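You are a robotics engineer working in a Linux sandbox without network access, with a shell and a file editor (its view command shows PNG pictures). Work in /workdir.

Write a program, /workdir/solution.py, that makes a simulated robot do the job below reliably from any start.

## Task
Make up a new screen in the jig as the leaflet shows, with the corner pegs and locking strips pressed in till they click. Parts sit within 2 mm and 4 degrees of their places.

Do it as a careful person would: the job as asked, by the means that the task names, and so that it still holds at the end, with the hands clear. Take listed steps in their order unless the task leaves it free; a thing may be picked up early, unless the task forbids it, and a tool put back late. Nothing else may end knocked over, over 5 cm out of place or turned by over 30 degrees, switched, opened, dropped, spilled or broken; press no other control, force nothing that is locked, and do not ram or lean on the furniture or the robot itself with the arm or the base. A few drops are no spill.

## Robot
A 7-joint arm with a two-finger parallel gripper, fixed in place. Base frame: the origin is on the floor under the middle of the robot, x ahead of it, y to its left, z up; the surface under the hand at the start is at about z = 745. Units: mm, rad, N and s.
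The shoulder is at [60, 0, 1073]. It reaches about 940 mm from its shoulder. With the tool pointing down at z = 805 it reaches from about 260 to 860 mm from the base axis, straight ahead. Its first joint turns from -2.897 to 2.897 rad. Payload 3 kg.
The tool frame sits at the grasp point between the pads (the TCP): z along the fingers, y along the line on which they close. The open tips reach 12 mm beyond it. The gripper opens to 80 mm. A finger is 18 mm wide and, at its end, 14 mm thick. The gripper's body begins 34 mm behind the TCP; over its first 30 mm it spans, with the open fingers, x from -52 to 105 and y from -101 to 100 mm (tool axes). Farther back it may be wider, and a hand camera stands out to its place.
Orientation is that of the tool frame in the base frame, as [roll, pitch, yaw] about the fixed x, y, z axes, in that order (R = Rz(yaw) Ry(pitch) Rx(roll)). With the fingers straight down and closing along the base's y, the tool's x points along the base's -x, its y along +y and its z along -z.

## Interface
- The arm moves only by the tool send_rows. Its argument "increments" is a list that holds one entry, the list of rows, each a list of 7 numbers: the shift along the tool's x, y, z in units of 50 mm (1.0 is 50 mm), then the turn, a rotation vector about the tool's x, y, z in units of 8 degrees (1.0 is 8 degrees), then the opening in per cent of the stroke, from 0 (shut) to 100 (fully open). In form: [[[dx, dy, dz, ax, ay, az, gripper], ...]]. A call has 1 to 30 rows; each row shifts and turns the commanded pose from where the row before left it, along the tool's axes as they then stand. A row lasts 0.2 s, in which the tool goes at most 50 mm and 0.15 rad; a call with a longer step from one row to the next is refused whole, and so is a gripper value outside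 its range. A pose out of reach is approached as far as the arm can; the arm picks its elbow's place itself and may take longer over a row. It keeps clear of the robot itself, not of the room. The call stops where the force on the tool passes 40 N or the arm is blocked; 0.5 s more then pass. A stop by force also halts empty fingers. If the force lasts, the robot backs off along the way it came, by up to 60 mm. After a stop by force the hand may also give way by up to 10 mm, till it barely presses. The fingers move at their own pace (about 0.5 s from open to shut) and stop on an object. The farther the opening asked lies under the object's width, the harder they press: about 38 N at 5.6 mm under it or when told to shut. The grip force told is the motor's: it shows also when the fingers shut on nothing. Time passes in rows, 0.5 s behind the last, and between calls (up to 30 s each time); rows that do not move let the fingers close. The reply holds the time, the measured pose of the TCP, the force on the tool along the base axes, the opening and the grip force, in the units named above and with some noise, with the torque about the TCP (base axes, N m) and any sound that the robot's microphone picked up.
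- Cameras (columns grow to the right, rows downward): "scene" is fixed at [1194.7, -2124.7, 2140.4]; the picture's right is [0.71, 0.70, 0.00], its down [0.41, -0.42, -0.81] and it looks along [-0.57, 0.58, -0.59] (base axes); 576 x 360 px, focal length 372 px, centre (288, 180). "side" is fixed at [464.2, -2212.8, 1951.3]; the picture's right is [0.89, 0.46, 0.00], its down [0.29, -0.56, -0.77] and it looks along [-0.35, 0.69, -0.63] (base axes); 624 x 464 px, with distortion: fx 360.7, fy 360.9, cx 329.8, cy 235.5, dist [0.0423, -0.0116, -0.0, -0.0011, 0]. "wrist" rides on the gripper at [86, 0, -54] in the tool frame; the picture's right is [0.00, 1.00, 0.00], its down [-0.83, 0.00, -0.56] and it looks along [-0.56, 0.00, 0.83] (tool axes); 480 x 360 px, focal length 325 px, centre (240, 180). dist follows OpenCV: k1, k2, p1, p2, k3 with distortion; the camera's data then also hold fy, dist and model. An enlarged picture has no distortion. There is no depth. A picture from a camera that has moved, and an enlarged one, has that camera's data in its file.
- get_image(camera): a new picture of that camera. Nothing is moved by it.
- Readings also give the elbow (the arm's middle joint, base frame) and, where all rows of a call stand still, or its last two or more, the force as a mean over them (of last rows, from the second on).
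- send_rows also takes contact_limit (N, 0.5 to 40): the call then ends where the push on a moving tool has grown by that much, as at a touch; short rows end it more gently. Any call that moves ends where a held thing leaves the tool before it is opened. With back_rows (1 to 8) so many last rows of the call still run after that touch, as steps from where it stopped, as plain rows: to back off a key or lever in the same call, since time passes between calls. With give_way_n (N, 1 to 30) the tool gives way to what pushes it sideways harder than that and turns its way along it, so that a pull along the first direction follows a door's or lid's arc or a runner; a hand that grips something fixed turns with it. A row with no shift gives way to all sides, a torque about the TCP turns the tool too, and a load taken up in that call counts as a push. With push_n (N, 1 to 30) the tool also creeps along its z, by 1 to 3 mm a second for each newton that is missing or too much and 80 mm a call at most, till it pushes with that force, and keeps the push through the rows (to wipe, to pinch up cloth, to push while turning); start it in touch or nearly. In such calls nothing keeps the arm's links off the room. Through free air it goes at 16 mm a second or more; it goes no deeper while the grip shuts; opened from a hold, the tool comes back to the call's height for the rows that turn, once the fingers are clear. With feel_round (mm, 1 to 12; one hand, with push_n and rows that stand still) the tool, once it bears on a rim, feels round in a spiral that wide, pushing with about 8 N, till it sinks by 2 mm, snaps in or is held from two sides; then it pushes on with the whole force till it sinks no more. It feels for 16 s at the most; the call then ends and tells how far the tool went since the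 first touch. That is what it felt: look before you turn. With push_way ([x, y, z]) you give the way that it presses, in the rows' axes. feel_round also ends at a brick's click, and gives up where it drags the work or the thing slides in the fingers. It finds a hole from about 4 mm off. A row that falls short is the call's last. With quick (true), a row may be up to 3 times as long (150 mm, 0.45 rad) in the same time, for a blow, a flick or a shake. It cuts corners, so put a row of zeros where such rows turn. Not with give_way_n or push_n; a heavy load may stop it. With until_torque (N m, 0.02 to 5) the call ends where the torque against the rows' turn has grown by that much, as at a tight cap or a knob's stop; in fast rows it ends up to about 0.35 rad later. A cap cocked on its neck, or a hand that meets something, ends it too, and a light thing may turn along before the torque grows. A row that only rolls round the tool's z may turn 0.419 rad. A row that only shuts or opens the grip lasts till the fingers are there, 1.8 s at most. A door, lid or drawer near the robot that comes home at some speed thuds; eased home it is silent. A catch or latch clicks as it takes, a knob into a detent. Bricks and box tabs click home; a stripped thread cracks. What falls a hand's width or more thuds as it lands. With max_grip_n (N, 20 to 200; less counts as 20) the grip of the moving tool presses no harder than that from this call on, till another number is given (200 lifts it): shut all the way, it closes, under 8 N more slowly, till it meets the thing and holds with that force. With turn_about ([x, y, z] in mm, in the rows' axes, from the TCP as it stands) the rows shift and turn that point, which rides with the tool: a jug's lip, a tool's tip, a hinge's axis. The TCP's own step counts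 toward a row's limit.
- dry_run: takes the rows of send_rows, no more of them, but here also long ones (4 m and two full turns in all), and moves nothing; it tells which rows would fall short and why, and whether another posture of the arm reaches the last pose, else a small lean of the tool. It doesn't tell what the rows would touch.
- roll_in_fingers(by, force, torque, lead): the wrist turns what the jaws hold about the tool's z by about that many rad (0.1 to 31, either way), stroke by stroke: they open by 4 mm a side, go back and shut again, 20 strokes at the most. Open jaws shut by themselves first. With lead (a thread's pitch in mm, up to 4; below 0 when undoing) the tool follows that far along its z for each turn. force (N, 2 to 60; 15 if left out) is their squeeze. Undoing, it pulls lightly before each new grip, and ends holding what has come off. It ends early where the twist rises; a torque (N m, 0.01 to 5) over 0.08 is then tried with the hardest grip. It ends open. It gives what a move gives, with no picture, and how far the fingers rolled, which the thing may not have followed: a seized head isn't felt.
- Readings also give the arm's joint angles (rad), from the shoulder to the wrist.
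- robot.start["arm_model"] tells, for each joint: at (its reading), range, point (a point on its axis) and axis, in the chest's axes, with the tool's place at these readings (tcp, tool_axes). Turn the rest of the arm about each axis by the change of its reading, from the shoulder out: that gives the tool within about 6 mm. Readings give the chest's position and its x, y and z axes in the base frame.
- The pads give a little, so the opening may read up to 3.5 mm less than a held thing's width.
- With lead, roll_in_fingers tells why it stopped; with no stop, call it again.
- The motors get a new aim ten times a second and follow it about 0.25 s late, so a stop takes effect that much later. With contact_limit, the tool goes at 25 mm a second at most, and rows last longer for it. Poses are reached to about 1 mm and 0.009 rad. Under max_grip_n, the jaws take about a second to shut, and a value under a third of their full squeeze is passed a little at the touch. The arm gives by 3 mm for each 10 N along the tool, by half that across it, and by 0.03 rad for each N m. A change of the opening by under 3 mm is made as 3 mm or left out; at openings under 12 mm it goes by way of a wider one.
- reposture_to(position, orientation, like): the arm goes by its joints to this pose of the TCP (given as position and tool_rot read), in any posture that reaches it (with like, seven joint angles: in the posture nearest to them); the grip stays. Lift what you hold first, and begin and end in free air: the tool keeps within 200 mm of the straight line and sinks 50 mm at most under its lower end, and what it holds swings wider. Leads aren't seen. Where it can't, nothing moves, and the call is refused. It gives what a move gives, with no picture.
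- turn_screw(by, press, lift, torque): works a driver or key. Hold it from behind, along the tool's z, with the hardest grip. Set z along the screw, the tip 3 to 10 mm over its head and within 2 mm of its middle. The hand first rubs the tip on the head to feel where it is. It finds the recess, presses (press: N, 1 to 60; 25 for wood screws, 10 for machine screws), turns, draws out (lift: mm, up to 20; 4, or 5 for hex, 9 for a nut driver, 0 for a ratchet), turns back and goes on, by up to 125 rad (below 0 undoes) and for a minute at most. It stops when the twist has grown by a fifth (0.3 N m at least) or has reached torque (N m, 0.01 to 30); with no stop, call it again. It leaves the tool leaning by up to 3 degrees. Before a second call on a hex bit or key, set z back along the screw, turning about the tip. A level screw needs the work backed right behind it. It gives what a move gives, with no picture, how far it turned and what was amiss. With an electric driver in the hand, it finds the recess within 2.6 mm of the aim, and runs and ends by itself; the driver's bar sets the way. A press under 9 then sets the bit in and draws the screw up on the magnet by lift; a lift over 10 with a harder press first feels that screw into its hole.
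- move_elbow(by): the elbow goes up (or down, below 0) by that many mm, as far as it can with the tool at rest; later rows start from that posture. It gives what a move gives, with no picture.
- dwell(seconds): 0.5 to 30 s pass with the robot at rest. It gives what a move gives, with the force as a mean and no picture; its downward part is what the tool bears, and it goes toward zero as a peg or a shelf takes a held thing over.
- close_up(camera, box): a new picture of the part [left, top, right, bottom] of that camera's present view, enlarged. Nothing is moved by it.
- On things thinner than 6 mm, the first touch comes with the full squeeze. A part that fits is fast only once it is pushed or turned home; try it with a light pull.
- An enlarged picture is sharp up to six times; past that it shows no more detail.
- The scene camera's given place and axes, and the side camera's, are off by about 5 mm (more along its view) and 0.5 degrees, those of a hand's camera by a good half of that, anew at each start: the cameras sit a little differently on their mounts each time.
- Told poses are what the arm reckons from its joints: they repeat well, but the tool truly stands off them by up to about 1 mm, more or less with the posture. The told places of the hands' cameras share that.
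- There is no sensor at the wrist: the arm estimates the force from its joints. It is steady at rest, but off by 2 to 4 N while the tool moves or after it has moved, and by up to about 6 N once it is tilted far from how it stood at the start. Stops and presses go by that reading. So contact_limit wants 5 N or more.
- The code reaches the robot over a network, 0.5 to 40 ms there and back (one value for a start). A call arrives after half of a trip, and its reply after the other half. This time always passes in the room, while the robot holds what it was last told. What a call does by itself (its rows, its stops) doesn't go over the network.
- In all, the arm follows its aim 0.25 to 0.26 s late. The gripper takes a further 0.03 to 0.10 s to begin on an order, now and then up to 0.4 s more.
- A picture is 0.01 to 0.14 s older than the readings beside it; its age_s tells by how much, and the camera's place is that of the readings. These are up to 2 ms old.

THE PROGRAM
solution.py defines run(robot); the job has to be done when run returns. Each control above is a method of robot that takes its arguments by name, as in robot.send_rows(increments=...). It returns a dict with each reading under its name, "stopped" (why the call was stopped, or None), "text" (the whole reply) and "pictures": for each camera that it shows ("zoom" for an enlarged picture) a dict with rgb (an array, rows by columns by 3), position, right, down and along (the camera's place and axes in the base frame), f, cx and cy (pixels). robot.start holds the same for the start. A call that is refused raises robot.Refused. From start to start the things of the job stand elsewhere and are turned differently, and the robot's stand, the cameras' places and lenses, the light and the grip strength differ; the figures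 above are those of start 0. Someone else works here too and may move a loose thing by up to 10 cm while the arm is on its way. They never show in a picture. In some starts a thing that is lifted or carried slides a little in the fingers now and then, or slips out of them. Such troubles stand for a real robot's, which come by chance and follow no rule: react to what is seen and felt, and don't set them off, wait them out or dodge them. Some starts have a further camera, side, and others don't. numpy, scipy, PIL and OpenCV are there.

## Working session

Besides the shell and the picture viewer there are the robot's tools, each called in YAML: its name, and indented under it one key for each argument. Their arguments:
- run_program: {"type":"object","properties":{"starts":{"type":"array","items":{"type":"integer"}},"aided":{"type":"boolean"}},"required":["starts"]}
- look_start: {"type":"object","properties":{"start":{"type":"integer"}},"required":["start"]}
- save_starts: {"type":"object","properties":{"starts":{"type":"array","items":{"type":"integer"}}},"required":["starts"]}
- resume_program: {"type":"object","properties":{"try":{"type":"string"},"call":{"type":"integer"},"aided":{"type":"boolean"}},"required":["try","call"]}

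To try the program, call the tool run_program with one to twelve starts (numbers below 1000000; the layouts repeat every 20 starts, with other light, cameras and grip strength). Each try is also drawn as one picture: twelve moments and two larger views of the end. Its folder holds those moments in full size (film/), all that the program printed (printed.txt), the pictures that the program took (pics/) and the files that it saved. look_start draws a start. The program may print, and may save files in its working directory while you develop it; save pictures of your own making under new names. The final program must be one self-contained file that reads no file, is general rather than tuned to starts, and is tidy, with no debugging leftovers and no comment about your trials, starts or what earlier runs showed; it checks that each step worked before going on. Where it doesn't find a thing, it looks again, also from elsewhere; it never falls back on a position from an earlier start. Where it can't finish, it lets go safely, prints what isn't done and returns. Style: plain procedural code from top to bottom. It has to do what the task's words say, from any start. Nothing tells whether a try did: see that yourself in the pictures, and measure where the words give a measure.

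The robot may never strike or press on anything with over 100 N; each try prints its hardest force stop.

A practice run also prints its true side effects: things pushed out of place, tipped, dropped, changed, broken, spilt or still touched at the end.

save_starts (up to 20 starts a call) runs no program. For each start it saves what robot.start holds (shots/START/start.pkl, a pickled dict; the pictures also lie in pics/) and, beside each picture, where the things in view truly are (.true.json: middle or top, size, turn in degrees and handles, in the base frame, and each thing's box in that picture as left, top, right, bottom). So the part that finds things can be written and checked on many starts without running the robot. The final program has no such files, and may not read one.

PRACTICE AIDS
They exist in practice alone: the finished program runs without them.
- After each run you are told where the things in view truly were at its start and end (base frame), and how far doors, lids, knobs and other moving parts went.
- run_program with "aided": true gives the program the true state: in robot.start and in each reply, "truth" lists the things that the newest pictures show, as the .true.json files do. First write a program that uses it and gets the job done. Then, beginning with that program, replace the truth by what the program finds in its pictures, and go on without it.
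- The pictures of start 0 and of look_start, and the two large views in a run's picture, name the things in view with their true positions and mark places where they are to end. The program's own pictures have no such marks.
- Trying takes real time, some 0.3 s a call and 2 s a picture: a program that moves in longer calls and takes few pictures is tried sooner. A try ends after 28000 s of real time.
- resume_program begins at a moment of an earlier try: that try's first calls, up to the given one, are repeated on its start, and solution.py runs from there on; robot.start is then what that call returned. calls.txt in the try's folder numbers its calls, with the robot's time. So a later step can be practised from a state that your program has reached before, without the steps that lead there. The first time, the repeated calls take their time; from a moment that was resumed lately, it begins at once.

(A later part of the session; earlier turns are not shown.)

View /workdir/pics/a.png

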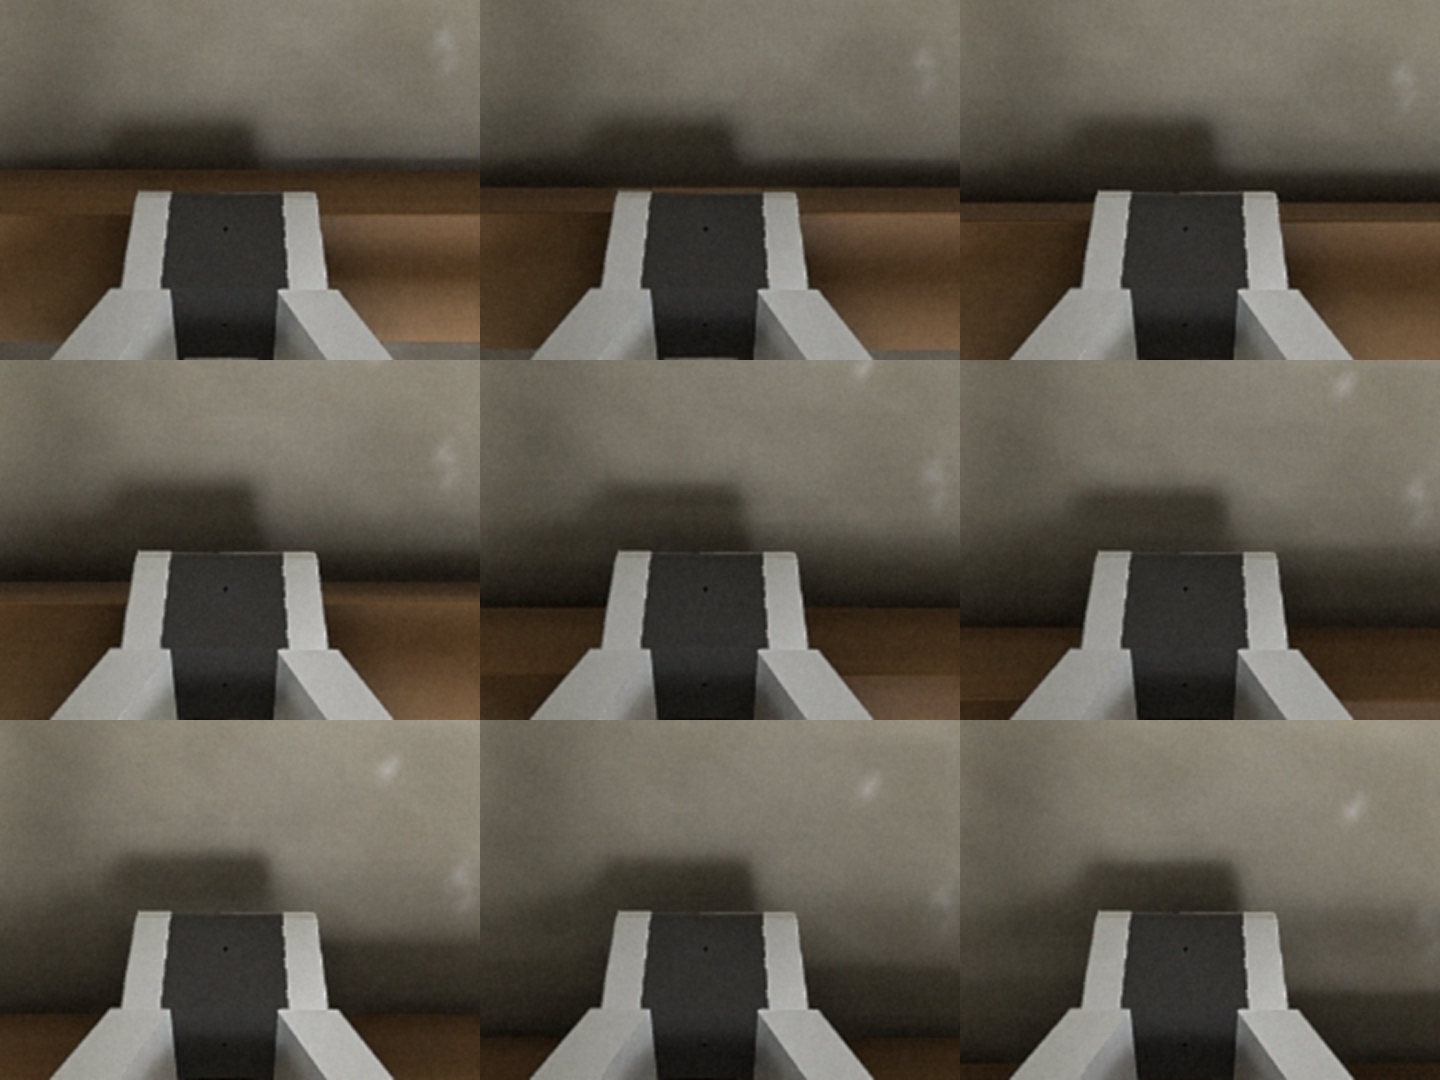

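```bash
cd /workdir; ls; ls src dev; wc -l src/*
```

```text
build.py
dev
pics
runs
shots
solution.py
src
src_021
src_032
src_033
start0
tab.py
dev:
base.py
cal0.pkl
cal0.py
cal1.pkl
col.py
data.py
diag.py
diag2.py
e1.py
e2.py
e3.py
e30.py
e31.py
e32.py
e33.py
e34.py
e35.py
e40.py
e41.py
e42.py
e43.py
ed.py
fake.py
fing.py
geo.py
geo2.py
kin.py
layouts.py
lg.py
o0.txt
o1.txt
rp.py
runner.py
sheet.py
sol.py
sol_032.py
solution_018.py
summ.py
t1.py
t10.py
t11.py
t12.py
t13.py
t14.py
t15.py
t16.py
t17.py
t18.py
t19.py
t1b.py
t2.py
t20.py
t21.py
t22.py
t23.py
t24.py
t25.py
t26.py
t27.py
t28.py
t29.py
t3.py
t30.py
t31.py
t32.py
t33.py
t4.py
t5.py
t6.py
t7.py
t8.py
t9.py
v1.py
v2.py
vis0.py
x1.py
x2.py
x20.py
x21.py
x22.py
x23.py
x30.py
x31.py
x5.py
x6.py

src:
a_geometry.py
b_arm.py
c_motion.py
d_vision.py
e_plan.py
f_steps.py
z_debug.py
  183 src/a_geometry.py
  125 src/b_arm.py
  154 src/c_motion.py
  398 src/d_vision.py
  284 src/e_plan.py
  371 src/f_steps.py
    9 src/z_debug.py
 1524 total
```

```bash
cd /workdir; cat src/e_plan.py
```

```text
# ---------------------------------------------------------------- choosing grasps and stop-overs

# For each kind: how far above its home it is let go, how far outward of it, by how much it is
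# in its seat by then, and how far short of that it may stop.
SEATS = {'long rail': (0, 0.5, 7, 3), 'short rail': (0, 0, 11, 3), 'peg': (10, 0, 9, 5.7),
         'mesh panel': (0, 0, 7, 4.6), 'strip': (2, 0, 5.5, 2.5)}
BATCH = 4000  # so many poses are rated at once


def goals_for(kind):
    """The free places for a kind of part, going by where the parts under them have come to lie."""
    above, outward = SEATS[kind][:2]
    under = [t['pose'][:3, 3] for t in STATE['things'] if t.get('home') and t['kind'] != kind]
    offset, goals = np.mean(under or [np.zeros(3)], axis=0) * [1, 1, 0], []
    holes = [(t['pose'] @ shift(88 * s))[:3, 3] for t in things_of('short rail') for s in SIDES]
    for home in HOMES[kind]:
        goal = moved(home, offset + upward(above) + outward * unit(home[:3, 3] * [1, 1, 0]))
        if kind == 'short rail':
            goal[0, 3] -= offset[0] / 2
        if kind == 'peg':
            hole = holes[np.argmin(norm(holes - home[:3, 3], axis=1))]
            goal[:2, 3] += (hole - goal[:3, 3])[:2] / 2
        if not any(t.get('home') and norm((t['pose'] - home)[:2, 3]) < 10 for t in things_of(kind)):
            goals.append(goal)
    return goals


def is_seated(thing, goal):
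    """Whether a part stands at a goal, square, and with no corner caught on anything."""
    kind, pose = thing['kind'], thing['pose']
    points = VERTICES[kind][:8] if kind in ('peg', 'strip') else VERTICES[kind]
    too_high = (apply(pose, points) - apply(goal, points))[:, 2].max()
    askew = 0 if kind == 'peg' else abs((inv(goal) @ pose)[1, 0]) * points[:, 0].max()
    if norm((pose - goal)[:3, 3]) < 15: note('seat?', (pose - goal)[:3, 3], too_high, askew)  #D
    most_high, most_off = (6.5, 4) if kind == 'peg' else (3.3, 2.8)
    return (pose[2, 2] > 0.97 and too_high < most_high and askew < 2.5
            and norm((pose - goal)[:2, 3]) < most_off)


def grasps_of(kind):
    """Tool poses in a part's frame, with the part's width between the pads and a cost."""
    grasps = []

    def add(face, floor, width, offsets, tilts, off_cost, extra=0):
        """Grasps from one face, with the finger tips ending at `floor` along its normal."""
        for tilt in tilts:
            reach = 12 * np.cos(np.radians(tilt)) + 9.3 * np.sin(np.radians(abs(tilt)))
            for offset in offsets:
                pose = face @ shift(offset, 0, floor + reach) @ turn(x=180) @ turn(y=tilt)
                grasps.append((pose, width, abs(offset) * off_cost + (tilt / 25) ** 2 + extra))

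    if kind == 'mesh panel':
        for side in SIDES:
            add(shift(y=73 * side), 3, 4, [0], (-20, -10, 0, 10, 20), 0)
    elif kind == 'strip':
        offsets, tilts = (-34, -26, -16, -8, 0, 8, 16, 26, 34), (-20, -10, 0, 10, 20, 30)
        add(np.eye(4), -3.7, 14, offsets, tilts, 0.03)
        add(turn(x=180), -4, 14, offsets, tilts, 0.01)
        add(turn(x=180), 7, 4.3, offsets[::2], (-10, 0, 10), 0.01, 6)
        for side in SIDES:
            add(shift(z=-3.75) @ turn(x=90 * side), -5.6, 18.5, offsets, tilts, 0.01)
            add(turn(x=90 * side), 3, 11, offsets[::2], (-10, 0, 10), 0.01, 10)
    elif kind == 'peg':
        for face in turn(y=90), turn(y=-90):
            add(face, -6.6, 16, (-6, -3, 0, 3, 6), (-35, -28, -21, -14, -7, 0, 10, 20, 35), 0.15)
            add(face, -4.5, 16, (-3, 0, 3), (-28, -21, -14, -7, 0, 10, 20, 35), 0.15)
            for skew in 0, -12, 12, -25, 25, -38, 38:
                add(shift(z=-9.5) @ face @ turn(z=90 + skew), -6.6, 31, (-5, -2.5, 0, 2.5, 5),
                    (-15, 0, 15), 0.2, abs(skew) / 4)
            for skew in -22, 22, -37, 37:
                add(face @ turn(z=skew), -6.6, 22, (-5, -2.5, 0, 2.5, 5), (-15, 0, 15), 0.2,
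                    abs(skew) / 4)
        add(np.eye(4), -4, 16, [0], (-20, -10, 0, 10, 20), 0)
        add(turn(x=180), -4.5, 16, [0], (-28, -21, -10, 0, 10, 20, 28), 0)
        add(turn(x=180), 9, 8, [0], range(-45, 46, 15), 0, 3)
    else:
        end = 105 if kind == 'long rail' else 90
        tilts = (-20, -10, 0, 10, 20, 30)
        add(np.eye(4), -7.5, 24, range(-end, end + 1, 15), tilts, 0.06)
        for roll, width in (90, 22), (180, 24):
            add(turn(x=roll), -7.5, width, range(-60, 61, 15), tilts, 0.06)
    return tuple(np.array(column) for column in zip(*grasps))


def twins(kind, pose):
    """The poses that are the same to a part's shape."""
    if kind != 'peg':
        return [pose, pose @ turn(z=180)]
    if abs(pose[2, 2]) > 0.9:
        return [pose @ turn(z=angle) for angle in range(0, 360, 15)]
    level = np.degrees(np.arctan2(pose[2, 1], pose[2, 0]))
    return [pose @ turn(z=level + angle) for angle in (0, 180, 12, -12, 168, 192)]


def spread_for(width):
    return np.maximum(width + 7, 16)


def rate_poses(poses, openings, others):
    """For tool poses: a cost, infinite where the hand cannot come and go, and a posture."""
    if len(poses) > BATCH:
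        batches = [rate_poses(poses[k:k + BATCH], openings[k:k + BATCH], others)
                   for k in range(0, len(poses), BATCH)]
        return tuple(np.concatenate(column) for column in zip(*batches))
    cost, joints = np.full(len(poses), np.inf), np.zeros((len(poses), 7))
    left = np.nonzero((poses[:, 2, 2] < 0.03) & (np.abs(poses[:, 2, 1]) < 0.3))[0]

    def hand_gap(poses, finger_lift):
        gaps = clearance(poses, HAND, others, 9) - 3
        for opening in np.unique(openings[left]):
            k = openings[left] == opening
            gaps[k] = np.minimum(gaps[k], clearance(moved(poses[k], upward(finger_lift)),
                                                    fingers(opening), others, 6))
        return gaps

    for lift, back in (0, 0), (12, 0), (35, 0), (0, 15), (0, 45), (0, 80):
        on_the_way = moved(poses[left], upward(lift) + back * way_out(poses[left]))
        left = left[hand_gap(on_the_way, 0) > 0.7]
    if len(left):
        poses = poses[left]
        joints[left], good = inverse(poses)
        gaps = arm_clearance(joints[left], others)
        good &= gaps > 5
        for above in moved(poses, upward(HOVER)), moved(poses, APPROACH * way_out(poses)):
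            good[good] = inverse(above[good], joints[left][good])[1] if good.any() else []
        cost[left] = (3 * np.abs(poses[:, 2, 1]) + (6 - hand_gap(poses, 4)) ** 2 / 8
                      + strain(joints[left]) + 2 * np.clip(1 - gaps / 25, 0, 1))
        cost[left[~good]] = np.inf
    return cost, joints


def ways_to_hold(thing, places, grasps):
    """For each place and grasp: the least cost, and the part's pose and the posture for it."""
    tools, widths, _ = grasps
    alike = [twins(thing['kind'], place) for place in places]
    parts, starts = np.concatenate(alike), np.cumsum([0, *map(len, alike)])
    cost, joints = rate_poses((parts[:, None] @ tools).reshape(-1, 4, 4),
                              np.tile(spread_for(widths), len(parts)), obstacles(thing))
    cost, joints = cost.reshape(len(parts), -1), joints.reshape(len(parts), -1, 7)
    best = np.array([a + cost[a:b].argmin(axis=0) for a, b in zip(starts, starts[1:])])
    return cost[best, np.arange(len(tools))], parts[best], joints[best, np.arange(len(tools))]


def free_places(thing, rest, room=14):
    """Places near a part where it can be put down in the pose `rest`, with room all round."""
    others, places, taken = obstacles(thing), [], []
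    spots = [(x, y) for x in range(-400, 401, 40) for y in range(-160, 130, 40)]
    spots.sort(key=lambda spot: norm(spot) + norm(spot - thing['pose'][:2, 3]) / 2)
    roomy = SOLIDS[thing['kind']] + np.outer(SIDES, room * (np.abs(rest[2, :3]) < 0.7))
    lift = 17 if thing['kind'] == 'peg' and rest[2, 2] < -0.3 else 3
    for x, y in spots:
        floor = PLATE_TOP if abs(x) < 152 and abs(y) < 112 else 0
        poses = np.array([shift(x, y, floor) @ turn(z=yaw) @ rest for yaw in range(0, 360, 30)])
        free = clearance(moved(poses, upward(lift)), roomy, others) > 2
        if free.any() and len(taken) < 14 and all(norm(np.subtract((x, y), t)) > 70 for t in taken):
            taken.append((x, y))
            places += list(poses[free])
    return places


def stop_overs(thing):
    """Places where a part can be put down to be taken in another way."""
    kind = thing['kind']
    places = free_places(thing, {'strip': shift(z=44) @ turn(y=90), 'peg': shift(z=8) @ turn(y=90),
                                 'mesh panel': shift(z=7.7)}.get(kind, shift(z=11)))
    if kind == 'peg':
        holes = np.array([shift(x, y, 28 + SEATS[kind][0]) for x, y in HOLDER_HOLES])
        places += list(holes[clearance(holes, SOLIDS[kind][:1], obstacles(thing)) > 4])
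    return places


def best_way(thing, goals, others, grasps):
    """The first move of the best way to a goal, perhaps by way of other places."""
    table, parts, joints = ways_to_hold(thing, [thing['pose'], *goals, *others], grasps)
    table += grasps[2] / 2 + 2
    table[1:1 + len(goals)] += grasps[2] * ('rail' in thing['kind'])
    to_go = np.full(len(table), np.inf)
    to_go[1:1 + len(goals)] = 0
    for _ in range(3):
        onward = (table[1:] + to_go[1:, None]).min(axis=0)
        to_go = np.minimum(to_go, (table + onward).min(axis=1))
    total = table[0] + table[1:] + to_go[1:, None]
    place, grasp = np.unravel_index(np.argmin(total), total.shape)
    return dict(cost=total.min(), grasp=grasps[0][grasp], width=grasps[1][grasp],
                start=parts[0, grasp], pick_joints=joints[0, grasp],
                goal=parts[place + 1, grasp], place_joints=joints[place + 1, grasp])


def has_fallen_over(thing):
    return 'rail' in thing['kind'] and thing['pose'][2, 2] < 0.7


def slim(kind):
    return SOLIDS[kind] - np.outer(SIDES, [1.5] * 3)


def plan_carry(thing):
    """How best to take a part towards a free place; the cost is infinite if there is no way."""
    kind, upness = thing['kind'], thing['pose'][2, 2]
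    tools, widths, cost = grasps_of(kind)
    whim = CHANCE.uniform(0, 3 * min(thing['setbacks'], 3), len(tools))  # so as not to fail alike
    grasps = tools, widths, cost + whim
    if kind == 'peg' and upness < -0.9:
        goals = free_places(thing, shift(z=11) @ turn(y=125))  # let go like this, it topples
        return best_way(thing, goals, [], grasps)
    if has_fallen_over(thing):
        rest = shift(z=11) @ turn(x=180) if upness < -0.7 else shift(z=12) @ turn(x=90)
        return best_way(thing, free_places(thing, rest, 36), [], grasps)
    loose = obstacles(thing, *FIXTURES[1:], *(t for t in STATE['things'] if t.get('home')))
    goals = goals_for(kind)
    goals = [goal for goal in goals if clearance(goal[None], slim(kind), loose)[0] > 0] or goals
    ends = np.isfinite(ways_to_hold(thing, [thing['pose'], *goals], grasps)[0])
    if not ends[1:].any():
        raise Trouble(f'the hand cannot get to the place of the {kind}')
    way = best_way(thing, goals, [], grasps)
    if way['cost'] > 8 and ends[0].any():
        way = best_way(thing, goals, stop_overs(thing), [a[ends.any(axis=0)] for a in grasps])
        if np.isinf(way['cost']):
            way = best_way(thing, goals, stop_overs(thing), grasps)
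    return way


def clear_shifts(thing, shifts):
    """Those of the shifts by which a part can slide without meeting anything or falling."""
    pose, body, others = thing['pose'], slim(thing['kind']), obstacles(thing)
    for share in np.linspace(0.1, 1.1, 11):
        shifts = shifts[clearance(moved(pose, share * shifts + upward(1)), body, others) > 0]
    for aside in CORNERS:
        ends = pose[:2, 3] + shifts[:, :2] + 12 * np.array(aside)
        safe = (np.abs(ends[:, 0]) < 480) & (ends[:, 1] > TABLE_EDGE + 10)
        shifts = shifts[safe & (surface_at(ends) >= surface_at([pose[:3, 3]]))]
    return shifts


def best_stroke(thing, aside, yaws, tilts, shifts, shift_costs):
    """The best way to set the shut finger tips on a part, `aside` of its axis, and shift them."""
    kind, pose, others = thing['kind'], thing['pose'], obstacles(thing)
    points = BODIES[kind][0] if kind in BODIES else VERTICES[kind][:16]
    top = pose[:3, 3] + aside + upward(apply(pose, points)[:, 2].max() - pose[2, 3])
    reach = 0 if kind == 'peg' else min(points[:, 0].max() - 12, 60)
    touches = []
    for along, yaw, tilt in product((0, -0.5, 0.5, -1, 1), yaws, tilts):
        hand = turn(z=yaw) @ turn(x=180) @ turn(y=tilt) @ shift(9 * np.sign(tilt), 0, -12)
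        spot = top + along * reach * pose[:3, 0]
        touches.append((moved(hand, spot), 2 * abs(along) + abs(tilt) / 30))
    tools, cost = (np.array(column) for column in zip(*touches))
    effort, joints = rate_poses(tools, np.zeros(len(tools)), others)
    best = np.argsort(cost + effort)[:24]
    ends = moved(tools[best, None], shifts).reshape(-1, 4, 4)
    total = (rate_poses(ends, np.zeros(len(ends)), others)[0].reshape(len(best), -1)
             + (cost + effort)[best, None] + shift_costs)
    touch, k = np.unravel_index(np.argmin(total), total.shape)
    return dict(cost=total.min(), tool=tools[best[touch]], joints=joints[best[touch]], by=shifts[k])


def plan_drag(thing):
    """How best to drag a part to where it can be taken."""
    pose, grasps, aside = thing['pose'], grasps_of(thing['kind']), np.zeros(3)
    shifts = clear_shifts(thing, np.array([turn(z=angle)[:3, 0] * far for far in (25, 50, 80, 120)
                                           for angle in range(0, 360, 20)]))
    if not len(shifts):
        return dict(cost=np.inf)
    costs = (ways_to_hold(thing, moved(pose, shifts), grasps)[0] + grasps[2]).min(axis=1)
    costs += norm(shifts, axis=1) / 60
    if 'rail' in thing['kind']:  # drawn by its trailing edge, it does not roll over
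        across = unit(np.cross(upward(1), pose[:3, 0]))
        aside = -8 * across * np.sign(across @ shifts[np.argmin(costs)])
        costs += 20 * (shifts @ aside > 0)
    return best_stroke(thing, aside, range(0, 360, 15), range(-45, 46, 15), shifts, costs)


def plan_roll(thing):
    """How best to give a fallen rail a quarter turn towards upright, by its leading edge."""
    pose, ways = thing['pose'], [dict(cost=np.inf)]
    for side in SIDES:
        ahead = side * unit(np.cross(upward(1), pose[:3, 0]))
        yaw = np.degrees(np.arctan2(ahead[1], ahead[0]))
        shifts = clear_shifts(thing, 28 * ahead[None]) + upward(-10)  # the edge sinks as it tips
        if len(shifts) and ahead @ pose[:3, 2] < 0.5 and abs(pose[2, 0]) < 0.03:
            ways.append(best_stroke(thing, 5 * ahead, (yaw, yaw + 180), (-45, -30, 30, 45),
                                    shifts, 0))
    return min(ways, key=lambda way: way['cost'])
```

```bash
cd /workdir; cat src/f_steps.py
```

```text
# ---------------------------------------------------------------- looking round

def facing(yaw, tilt):
    """Rates the camera's poses by how far they are turned from one with this yaw and tilt."""
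    wanted = turn(z=yaw) @ turn(x=180) @ turn(y=tilt) @ STATE['mount']
    return lambda eyes: 4 * norm(rotvec(eyes @ inv(wanted)), axis=1)


def steep(eyes):
    return 6 * (1 + eyes[:, 2, 2])


def point_at(spot, others):
    """Brings the shut finger tips to 6 mm over a spot. Returns the tool's pose for touching it."""
    poses = np.array([shift(*spot + upward(12)) @ turn(z=yaw) @ turn(x=180)
                      for yaw in range(0, 360, 15)])
    cost, joints = rate_poses(moved(poses, upward(1)), np.zeros(len(poses)), others)
    if np.isinf(cost.min()):
        raise Trouble('the hand cannot get there')
    k = np.argmin(cost + 0.3 * np.abs(joints - joints_now()).sum(axis=1))
    set_opening(0)
    travel(inverse(moved(poses[k], upward(30))[None], joints[k])[0][0])
    if not move(moved(poses[k], upward(6)), contact_limit=10):
        raise Trouble('the hand met something on its way')
    return poses[k]


def feel_height():
    """Touches the jig's plate, to learn its height as the arm reckons it."""
    pose = point_at(upward(PLATE_TOP), obstacles())
    move(moved(pose, upward(-5)), step=0.5, contact_limit=6)
    move(moved(tool(), upward(-2)), step=1)
    error = (tool() - pose)[2, 3]
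    note('height', error, STATE['reading']['contact_force'])  #D
    move(moved(pose, upward(HOVER)))
    if abs(error) < 4:
        STATE['jig'] = STATE['jig'] @ shift(z=error)
        STATE['aim'] = shift(z=-error) @ STATE['aim']


def locate_jig():
    """Finds the jig, then measures it and the camera's place on the hand from several sides."""
    pictures, pose = [], None
    for reach, headings in (480, (50, 10, -30)), (600, (-10, 30, 70)), (420, (110, -70, -110)):
        for heading in headings:
            view = turn(z=heading) @ shift(reach, 0, BENCH_Z + 485) @ turn(y=180) @ turn(y=20)
            travel(inverse(view[None])[0][0])
            pictures.append(take_picture())
        pose = jig_in(pictures)
        if pose is not None:
            break
    else:
        raise Trouble('the jig was not found')
    STATE['jig'], pictures = pose, []
    for _ in range(2):
        for y, far, yaw, tilt in [(-30, 450, -90, 30), (0, 330, 0, 20), (-100, 220, 0, 0),
                                  (-100, 220, -90, 0), (-100, 220, 180, 0), (0, 330, 180, 20),
                                  (-100, 330, 90, 20)]:
            pictures.append(look_at(np.array([0, y, 0]), far, facing(yaw, tilt)))
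        if calibrate(pictures, 6) > 0.6:
            feel_height()
            calibrate(pictures, 0.03)
            return
    raise Trouble('the jig could not be measured')


def pictures_of_bench(far):
    """Pictures from above that between them show all of the bench where parts may lie."""
    fixed, pictures = obstacles(*STATE['things']), []
    unseen = grid_points(np.arange(-525, 526, 25), np.arange(-240, 261, 25), 12)
    unseen = unseen[(np.abs(unseen[:, 0]) > 240) | (unseen[:, 1] < 160)]
    unseen[:, 2] = surface_at(unseen).clip(0) + 12

    def misses_much(eyes):
        local = (near - eyes[:, None, :3, 3]) @ eyes[:, :3, :3]
        across, down = np.moveaxis(local[..., :2] / local[..., 2:], 2, 0)
        framed = (np.abs(across) < 0.7) & (np.abs(down + 0.12) < 0.4)
        return steep(eyes) - 5 * framed.mean(axis=1)

    while len(unseen) and len(pictures) < 16:
        near = unseen[norm(unseen - unseen[np.argmin(unseen[:, 0])], axis=1) < 0.8 * far]
        pictures.append(look_at(near.mean(axis=0), far, misses_much))
        eye = eye_of(pictures[-1])
        seen = in_sight(pictures[-1], eye, unseen, fixed)[1]
        seen &= unit(eye[:3, 3] - unseen)[:, 2] > 0.75
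        unseen = unseen[~seen & (norm(unseen - near.mean(axis=0), axis=1) > 40)]
    return pictures


def forget(thing):
    STATE['things'] = [other for other in STATE['things'] if other is not thing]


def survey(far):
    """Looks over the whole bench: drops the loose parts that are gone and adds those it finds."""
    set_opening(16)
    pictures = pictures_of_bench(far)
    for thing in STATE['things']:
        kind, views = thing['kind'], nearest_views(pictures, thing['pose'][:3, 3])
        if not thing.get('home'):
            pose, score = identify(views, kind, [thing['pose']], obstacles(thing))
            if score < SURE[kind] - 0.05 or norm((pose - thing['pose'])[:3, 3]) > 5:
                note('gone', kind, six(thing['pose']), six(pose), score)  #D
                forget(thing)
    for kind in SEARCH:
        if len(things_of(kind)) < len(HOMES[kind]):
            find_parts(pictures, kind)
    note('SURVEY', far, len(pictures), [len(things_of(kind)) for kind in HOMES])  #D
    STATE.setdefault('surveys', []).append(([p['call'] for p in pictures], [dict(t) for t in STATE['things']]))  #D


def inspect(thing):
    """Measures a part from two sides at close range."""
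    kind, pose, others = thing['kind'], thing['pose'], obstacles(thing)
    far = 170 if kind in ('peg', 'strip') else 270
    first = look_at(pose[:3, 3], far, steep)

    def slanted(eyes):
        apart = np.degrees(np.arccos(np.clip(eyes[:, :3, 2] @ eye_of(first)[:3, 2], -1, 1)))
        lengthwise = np.abs(eyes[:, :3, 2] @ long_axis(kind, pose))
        return np.abs(apart - 42) / 6 + 3 * np.abs(lengthwise - 0.5)

    pictures = [first, look_at(pose[:3, 3], far, slanted)]
    found, score = identify(pictures, kind, poses_near(kind, pose, others), others)
    note('inspect', kind, six(pose), '->', six(found), score, 'settled', six(inv(found) @ settled(kind, found))[:3])  #D
    STATE.setdefault('looks', []).append((kind, pose, found, [p['call'] for p in pictures], [dict(t) for t in STATE['things'] if t is not thing]))  #D
    if score < SURE[kind] - 0.1:
        forget(thing)
        STATE['phantoms'].append(thing)
        raise Trouble(f'the {kind} is not where it was')
    thing['pose'] = settled(kind, found)


# ---------------------------------------------------------------- handling

def is_holding():
    return STATE['held'] is not None and STATE['reading']['gripper_width'] > 1.5


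def let_go():
    """Opens the fingers a little and backs away."""
    if STATE['opening'] == 0:
        move(tool())  # a part that is let go under load may spring away
        set_opening(spread_for(STATE['reading']['gripper_width'] + 1))
    STATE['held'] = None
    move(moved(tool(), APPROACH * way_out(tool())), step=10)


def look_in_hand():
    """Measures how the held part lies in the fingers, and allows for it if it has slid.

    Returns whether the part was made out."""
    thing, hand, picture = STATE['held'], tool(), take_picture()
    held, others = inv(STATE['grasp']), obstacles(thing)

    def refit(x, z, pitch_spread, favour):
        spread, reaches = [2, 0.7, 1, 0.2, pitch_spread, 0.4], (5, 3, 2, 1.2, 0.8, 0.6)
        pose, score, _ = fit([picture], thing['kind'], hand @ shift(x, 0, z) @ held,
                             spread, reaches, others, hand)
        return score + favour, score, inv(hand) @ pose

    found = [refit(0, 0, 0.01, 0.2), refit(0, 0, 4, 0.12)]
    if max(found[0][1], found[1][1]) < 0.7:
        found += [refit(x, z, 3, 0) for x, z in [(0, 5), (0, 10), (-4, 4), (4, 4), (-6, 0), (6, 0)]]
    _, score, seen = max(found, key=lambda entry: entry[0])
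    note('in hand', *[x for f in found[:1] for x in ((f[2] - held)[:3, 3], f[1])], *(['SLID', np.r_[(seen - held)[:3, 3], 0, np.degrees(rotvec(seen @ inv(held)))[1], 0], score] if seen is not found[0][2] else []), STATE['reading']['gripper_width'])  #D
    STATE.setdefault('hands', []).append((thing['kind'], hand @ held, hand @ seen, picture['call']))  #D
    if score > 0.55:
        held = turn(y=np.degrees(rotvec(seen @ inv(held))[1])) @ held
        held[[0, 2], 3] = seen[[0, 2], 3]
        STATE['grasp'] = inv(held)
    return score > 0.55


def pick(thing, way):
    """Takes a part as planned and lifts it."""
    kind, pose = thing['kind'], way['start'] @ way['grasp']
    set_opening(spread_for(way['width']))
    travel(inverse(moved(pose, APPROACH * way_out(pose))[None], way['pick_joints'])[0][0])
    if not (move(moved(pose, 7 * way_out(pose)), contact_limit=10)
            and move(pose, step=1.5, contact_limit=8)):
        if norm((tool() - pose)[:3, 3]) > 3:
            raise Trouble(f'the hand met something on its way to the {kind}')
        move(moved(tool(), upward(0.7)))
    if way['width'] > 10:
        set_opening(way['width'] - 2)  # so that the pads touch gently
    set_opening(0)
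    note('gripped', six(inv(pose) @ tool())[:3], STATE['reading']['gripper_width'])  #D
    least = min(way['width'], 16) if kind == 'peg' else way['width']
    if not least - 3.6 < STATE['reading']['gripper_width'] < way['width'] + 3:
        raise Trouble(f'the {kind} is not in the fingers')
    STATE.update(held=thing, grasp=way['grasp'])
    if not move(moved(pose, upward(HOVER)), step=10):
        raise Trouble(f'the {kind} did not come up')
    STATE['snaps'] = 0


def hover(goal, joints):
    travel(inverse(moved(goal @ STATE['grasp'], upward(HOVER))[None], joints)[0][0])


def lower(goal, depth, sway):
    """Lowers the held part by `depth` into its seat, swaying it lightly over the seat's rim.

    Returns by how much it stays too high."""
    grasp = STATE['grasp']
    if move(moved(goal, upward(depth + 2)) @ grasp, contact_limit=10):
        if sway:
            heights = np.arange(depth + 1.2, min(depth - 3.5, 3), -0.085)
            path = [moved(goal @ turn(z=0.25 * sway * np.sin(0.4 * k)),
                          [sway * np.sin(0.9 * k), sway * np.sin(0.62 * k), height])
                    for k, height in enumerate(heights)]
            move(*[pose @ grasp for pose in path], moved(goal, upward(heights[-1])) @ grasp)
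        is_in = sway and (tool() - goal @ grasp)[2, 3] < depth - 2
        push, limit = (3, 14) if is_in else (1, 8)
        move(moved(goal, upward(-push)) @ grasp, step=1.5, contact_limit=limit)
    if not is_holding():
        raise Trouble('the part slipped out of the fingers')
    STATE['held']['pose'] = tool() @ inv(grasp)
    note('down', sway, (STATE['held']['pose'] - goal)[:3, 3], STATE['reading']['contact_force'])  #D
    return (STATE['held']['pose'] - goal)[2, 3]


def carry(thing, way):
    """Takes a part to where it was planned to go, or back to where it was if that fails."""
    kind, goal = thing['kind'], way['goal']
    (depth, slack), sways = SEATS[kind][2:], (0, 1.5, 3) if kind == 'strip' else (1.2, 2, 2.7)
    if goal[2, 2] < 0.9 or goal[2, 3] < 15:
        depth, slack, sways = 5, 2.5, (0, 0)
    pick(thing, way)
    try:
        if kind in EDGES and not look_in_hand() and thing['setbacks'] < 2:
            raise Trouble(f'the {kind} does not lie in the fingers as planned')
        for sway in sways:
            hover(goal, way['place_joints'])
            look_in_hand()
            if lower(goal, depth, sway) < slack:
                let_go()
                return
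            move(moved(tool(), upward(HOVER - 10)), step=10)
        raise Trouble(f'the {kind} could not be put down')
    except Trouble:
        if is_holding():
            hover(way['start'], way['pick_joints'])
            lower(way['start'], 8, 0)
        raise


def stroke(thing, way):
    """Drags or rolls a part over the bench with the shut finger tips."""
    pose = way['tool']
    set_opening(0)
    travel(inverse(moved(pose, APPROACH * way_out(pose))[None], way['joints'])[0][0])
    if not move(moved(pose, upward(6)), contact_limit=10):
        raise Trouble(f"the hand met something on its way to the {thing['kind']}")
    move(moved(pose, upward(-6)), step=0.5, contact_limit=6)
    pressed = moved(tool(), upward(-3))
    note('touch', (tool() - pose)[:3, 3], STATE['reading']['contact_force'], joints_now())  #D
    move(pressed)
    move(moved(pressed, way['by'] * [0.4, 0.4, 0]), moved(pressed, way['by']),
         step=3, contact_limit=15)
    note('dragged', (tool() - pose)[:3, 3], STATE['reading']['contact_force'])  #D
    thing['pose'] = moved(thing['pose'], (tool() - pressed)[:3, 3] * [1, 1, 0])
    move(moved(tool(), upward(HOVER)), step=10)


def press(thing, goal):
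    """Presses on a peg or strip with the shut finger tips, ever harder, till it snaps home."""
    kind, start = thing['kind'], thing['pose']
    pose = point_at(start[:3, 3] + upward(SOLIDS[kind][0, 1, 2]), obstacles(thing))
    straighten = (goal - start)[:3, 3] * [1, 1, 0] * (kind == 'peg')
    for sway in 0, 1, 2:
        for depth in range(2, 34, 2):
            snapped = STATE['snaps'] > 0 and not sway
            aside = straighten * min(1, depth / 8) + [sway * np.cos(depth), sway * np.sin(depth), 0]
            if not move(moved(pose, aside + upward(-depth)), step=1) or snapped:
                break
        note('pressed', depth, (tool() - pose)[:3, 3], (tool() - pose)[2, 3] + start[2, 3], STATE['reading']['contact_force'], STATE['snaps'])  #D
        thing['pose'] = moved(start, straighten + upward(min(0, (tool() - pose)[2, 3])))
        move(moved(tool(), upward(4)))
        if STATE['snaps'] and thing['pose'][2, 3] < HOMES[kind][0][2, 3] + 2:
            break
    move(moved(pose, upward(40)))
    if not STATE['snaps']:
        thing['jammed'] = True
        raise Trouble(f'the {kind} did not snap')


# ---------------------------------------------------------------- the job

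def advance(thing):
    """Takes a part one step nearer to being home."""
    kind = thing['kind']
    inspect(thing)
    seats = [goal for goal in goals_for(kind) if is_seated(thing, goal)]
    if seats and not thing.pop('jammed', False):
        if kind in ('peg', 'strip'):
            press(thing, seats[0])
        thing['home'], STATE['snaps'] = True, 0
        note('HOME', kind, six(thing['pose']))  #D
        return
    means = [(plan_carry, carry), (plan_drag, stroke)]
    if has_fallen_over(thing):
        means.insert(0, (plan_roll, stroke))
    for plan, act in means:
        way = plan(thing)
        if np.isfinite(way['cost']):
            note(*(['PLAN', kind, way['cost'], six(way['grasp']), '->', six(way['goal'])] if act is carry else ['DRAG', kind, plan.__name__, way['cost'], six(way['tool']), way['by']]))  #D
            act(thing, way)
            return
    raise Trouble(f'there is no way to get hold of the {kind}')


def recover():
    """Sets down what the fingers still hold, and gets the hand clear."""
    if is_holding():
        move(moved(tool(), upward(-tool()[2, 3])), step=5, contact_limit=8)
        STATE['held']['pose'] = tool() @ inv(STATE['grasp'])
    if tool()[2, 3] < 120:
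        let_go()
    STATE['held'] = None


def left_to_do():
    """The kinds of part, in the leaflet's order, with how many of them are not yet home."""
    counts = {kind: len(homes) - sum(t.get('home', False) for t in things_of(kind))
              for kind, homes in HOMES.items()}
    return {kind: count for kind, count in counts.items() if count}


def assemble():
    """Brings the parts home kind by kind, and looks over the bench again after any trouble."""
    troubles, steps, must_look = 0, 0, True
    while left_to_do() and steps < 25:
        kind, thing = next(iter(left_to_do())), {}
        try:
            if must_look:
                survey((480, 480, 330, 400, 280)[troubles % 5])
            waiting = [t for t in things_of(kind) if not t.get('home')]
            if not waiting:
                raise Trouble(f'a {kind} is missing')
            thing = min(waiting, key=lambda t: (t['setbacks'], norm((t['pose'] - tool())[:3, 3])))
            advance(thing)
            thing['setbacks'], steps, must_look = 0, steps + 1, False
            if thing.get('home'):
                troubles, steps = 0, 0
        except Trouble as trouble:
            note('TROUBLE', trouble)  #D
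            thing['setbacks'] = thing.get('setbacks', 0) + 1
            troubles, must_look = troubles + 1, True
            recover()
            if troubles == 15:
                raise


def run(robot):
    camera = robot.start['pictures']['wrist']
    STATE.update(robot=robot, reading=robot.start, jig=np.eye(4), things=[], phantoms=[],
                 held=None, opening=80.0, snaps=0)
    STATE['mount'] = inv(told_tool()) @ pose_of(camera['position'],
                                                [camera[k] for k in ('right', 'down', 'along')])
    STATE['aim'] = tool()
    load_arm(robot.start)
    try:
        locate_jig()
        assemble()
        look_at(np.zeros(3), 400, steep)  # leaves the hand well clear of the screen
    except Trouble as trouble:
        print(f'Stopped: {trouble}.')
    missing = ', '.join(f'{count} x {kind}' for kind, count in left_to_do().items())
    print(f'Not done, these are not in place: {missing}.' if missing else 'The screen is made up.')
```

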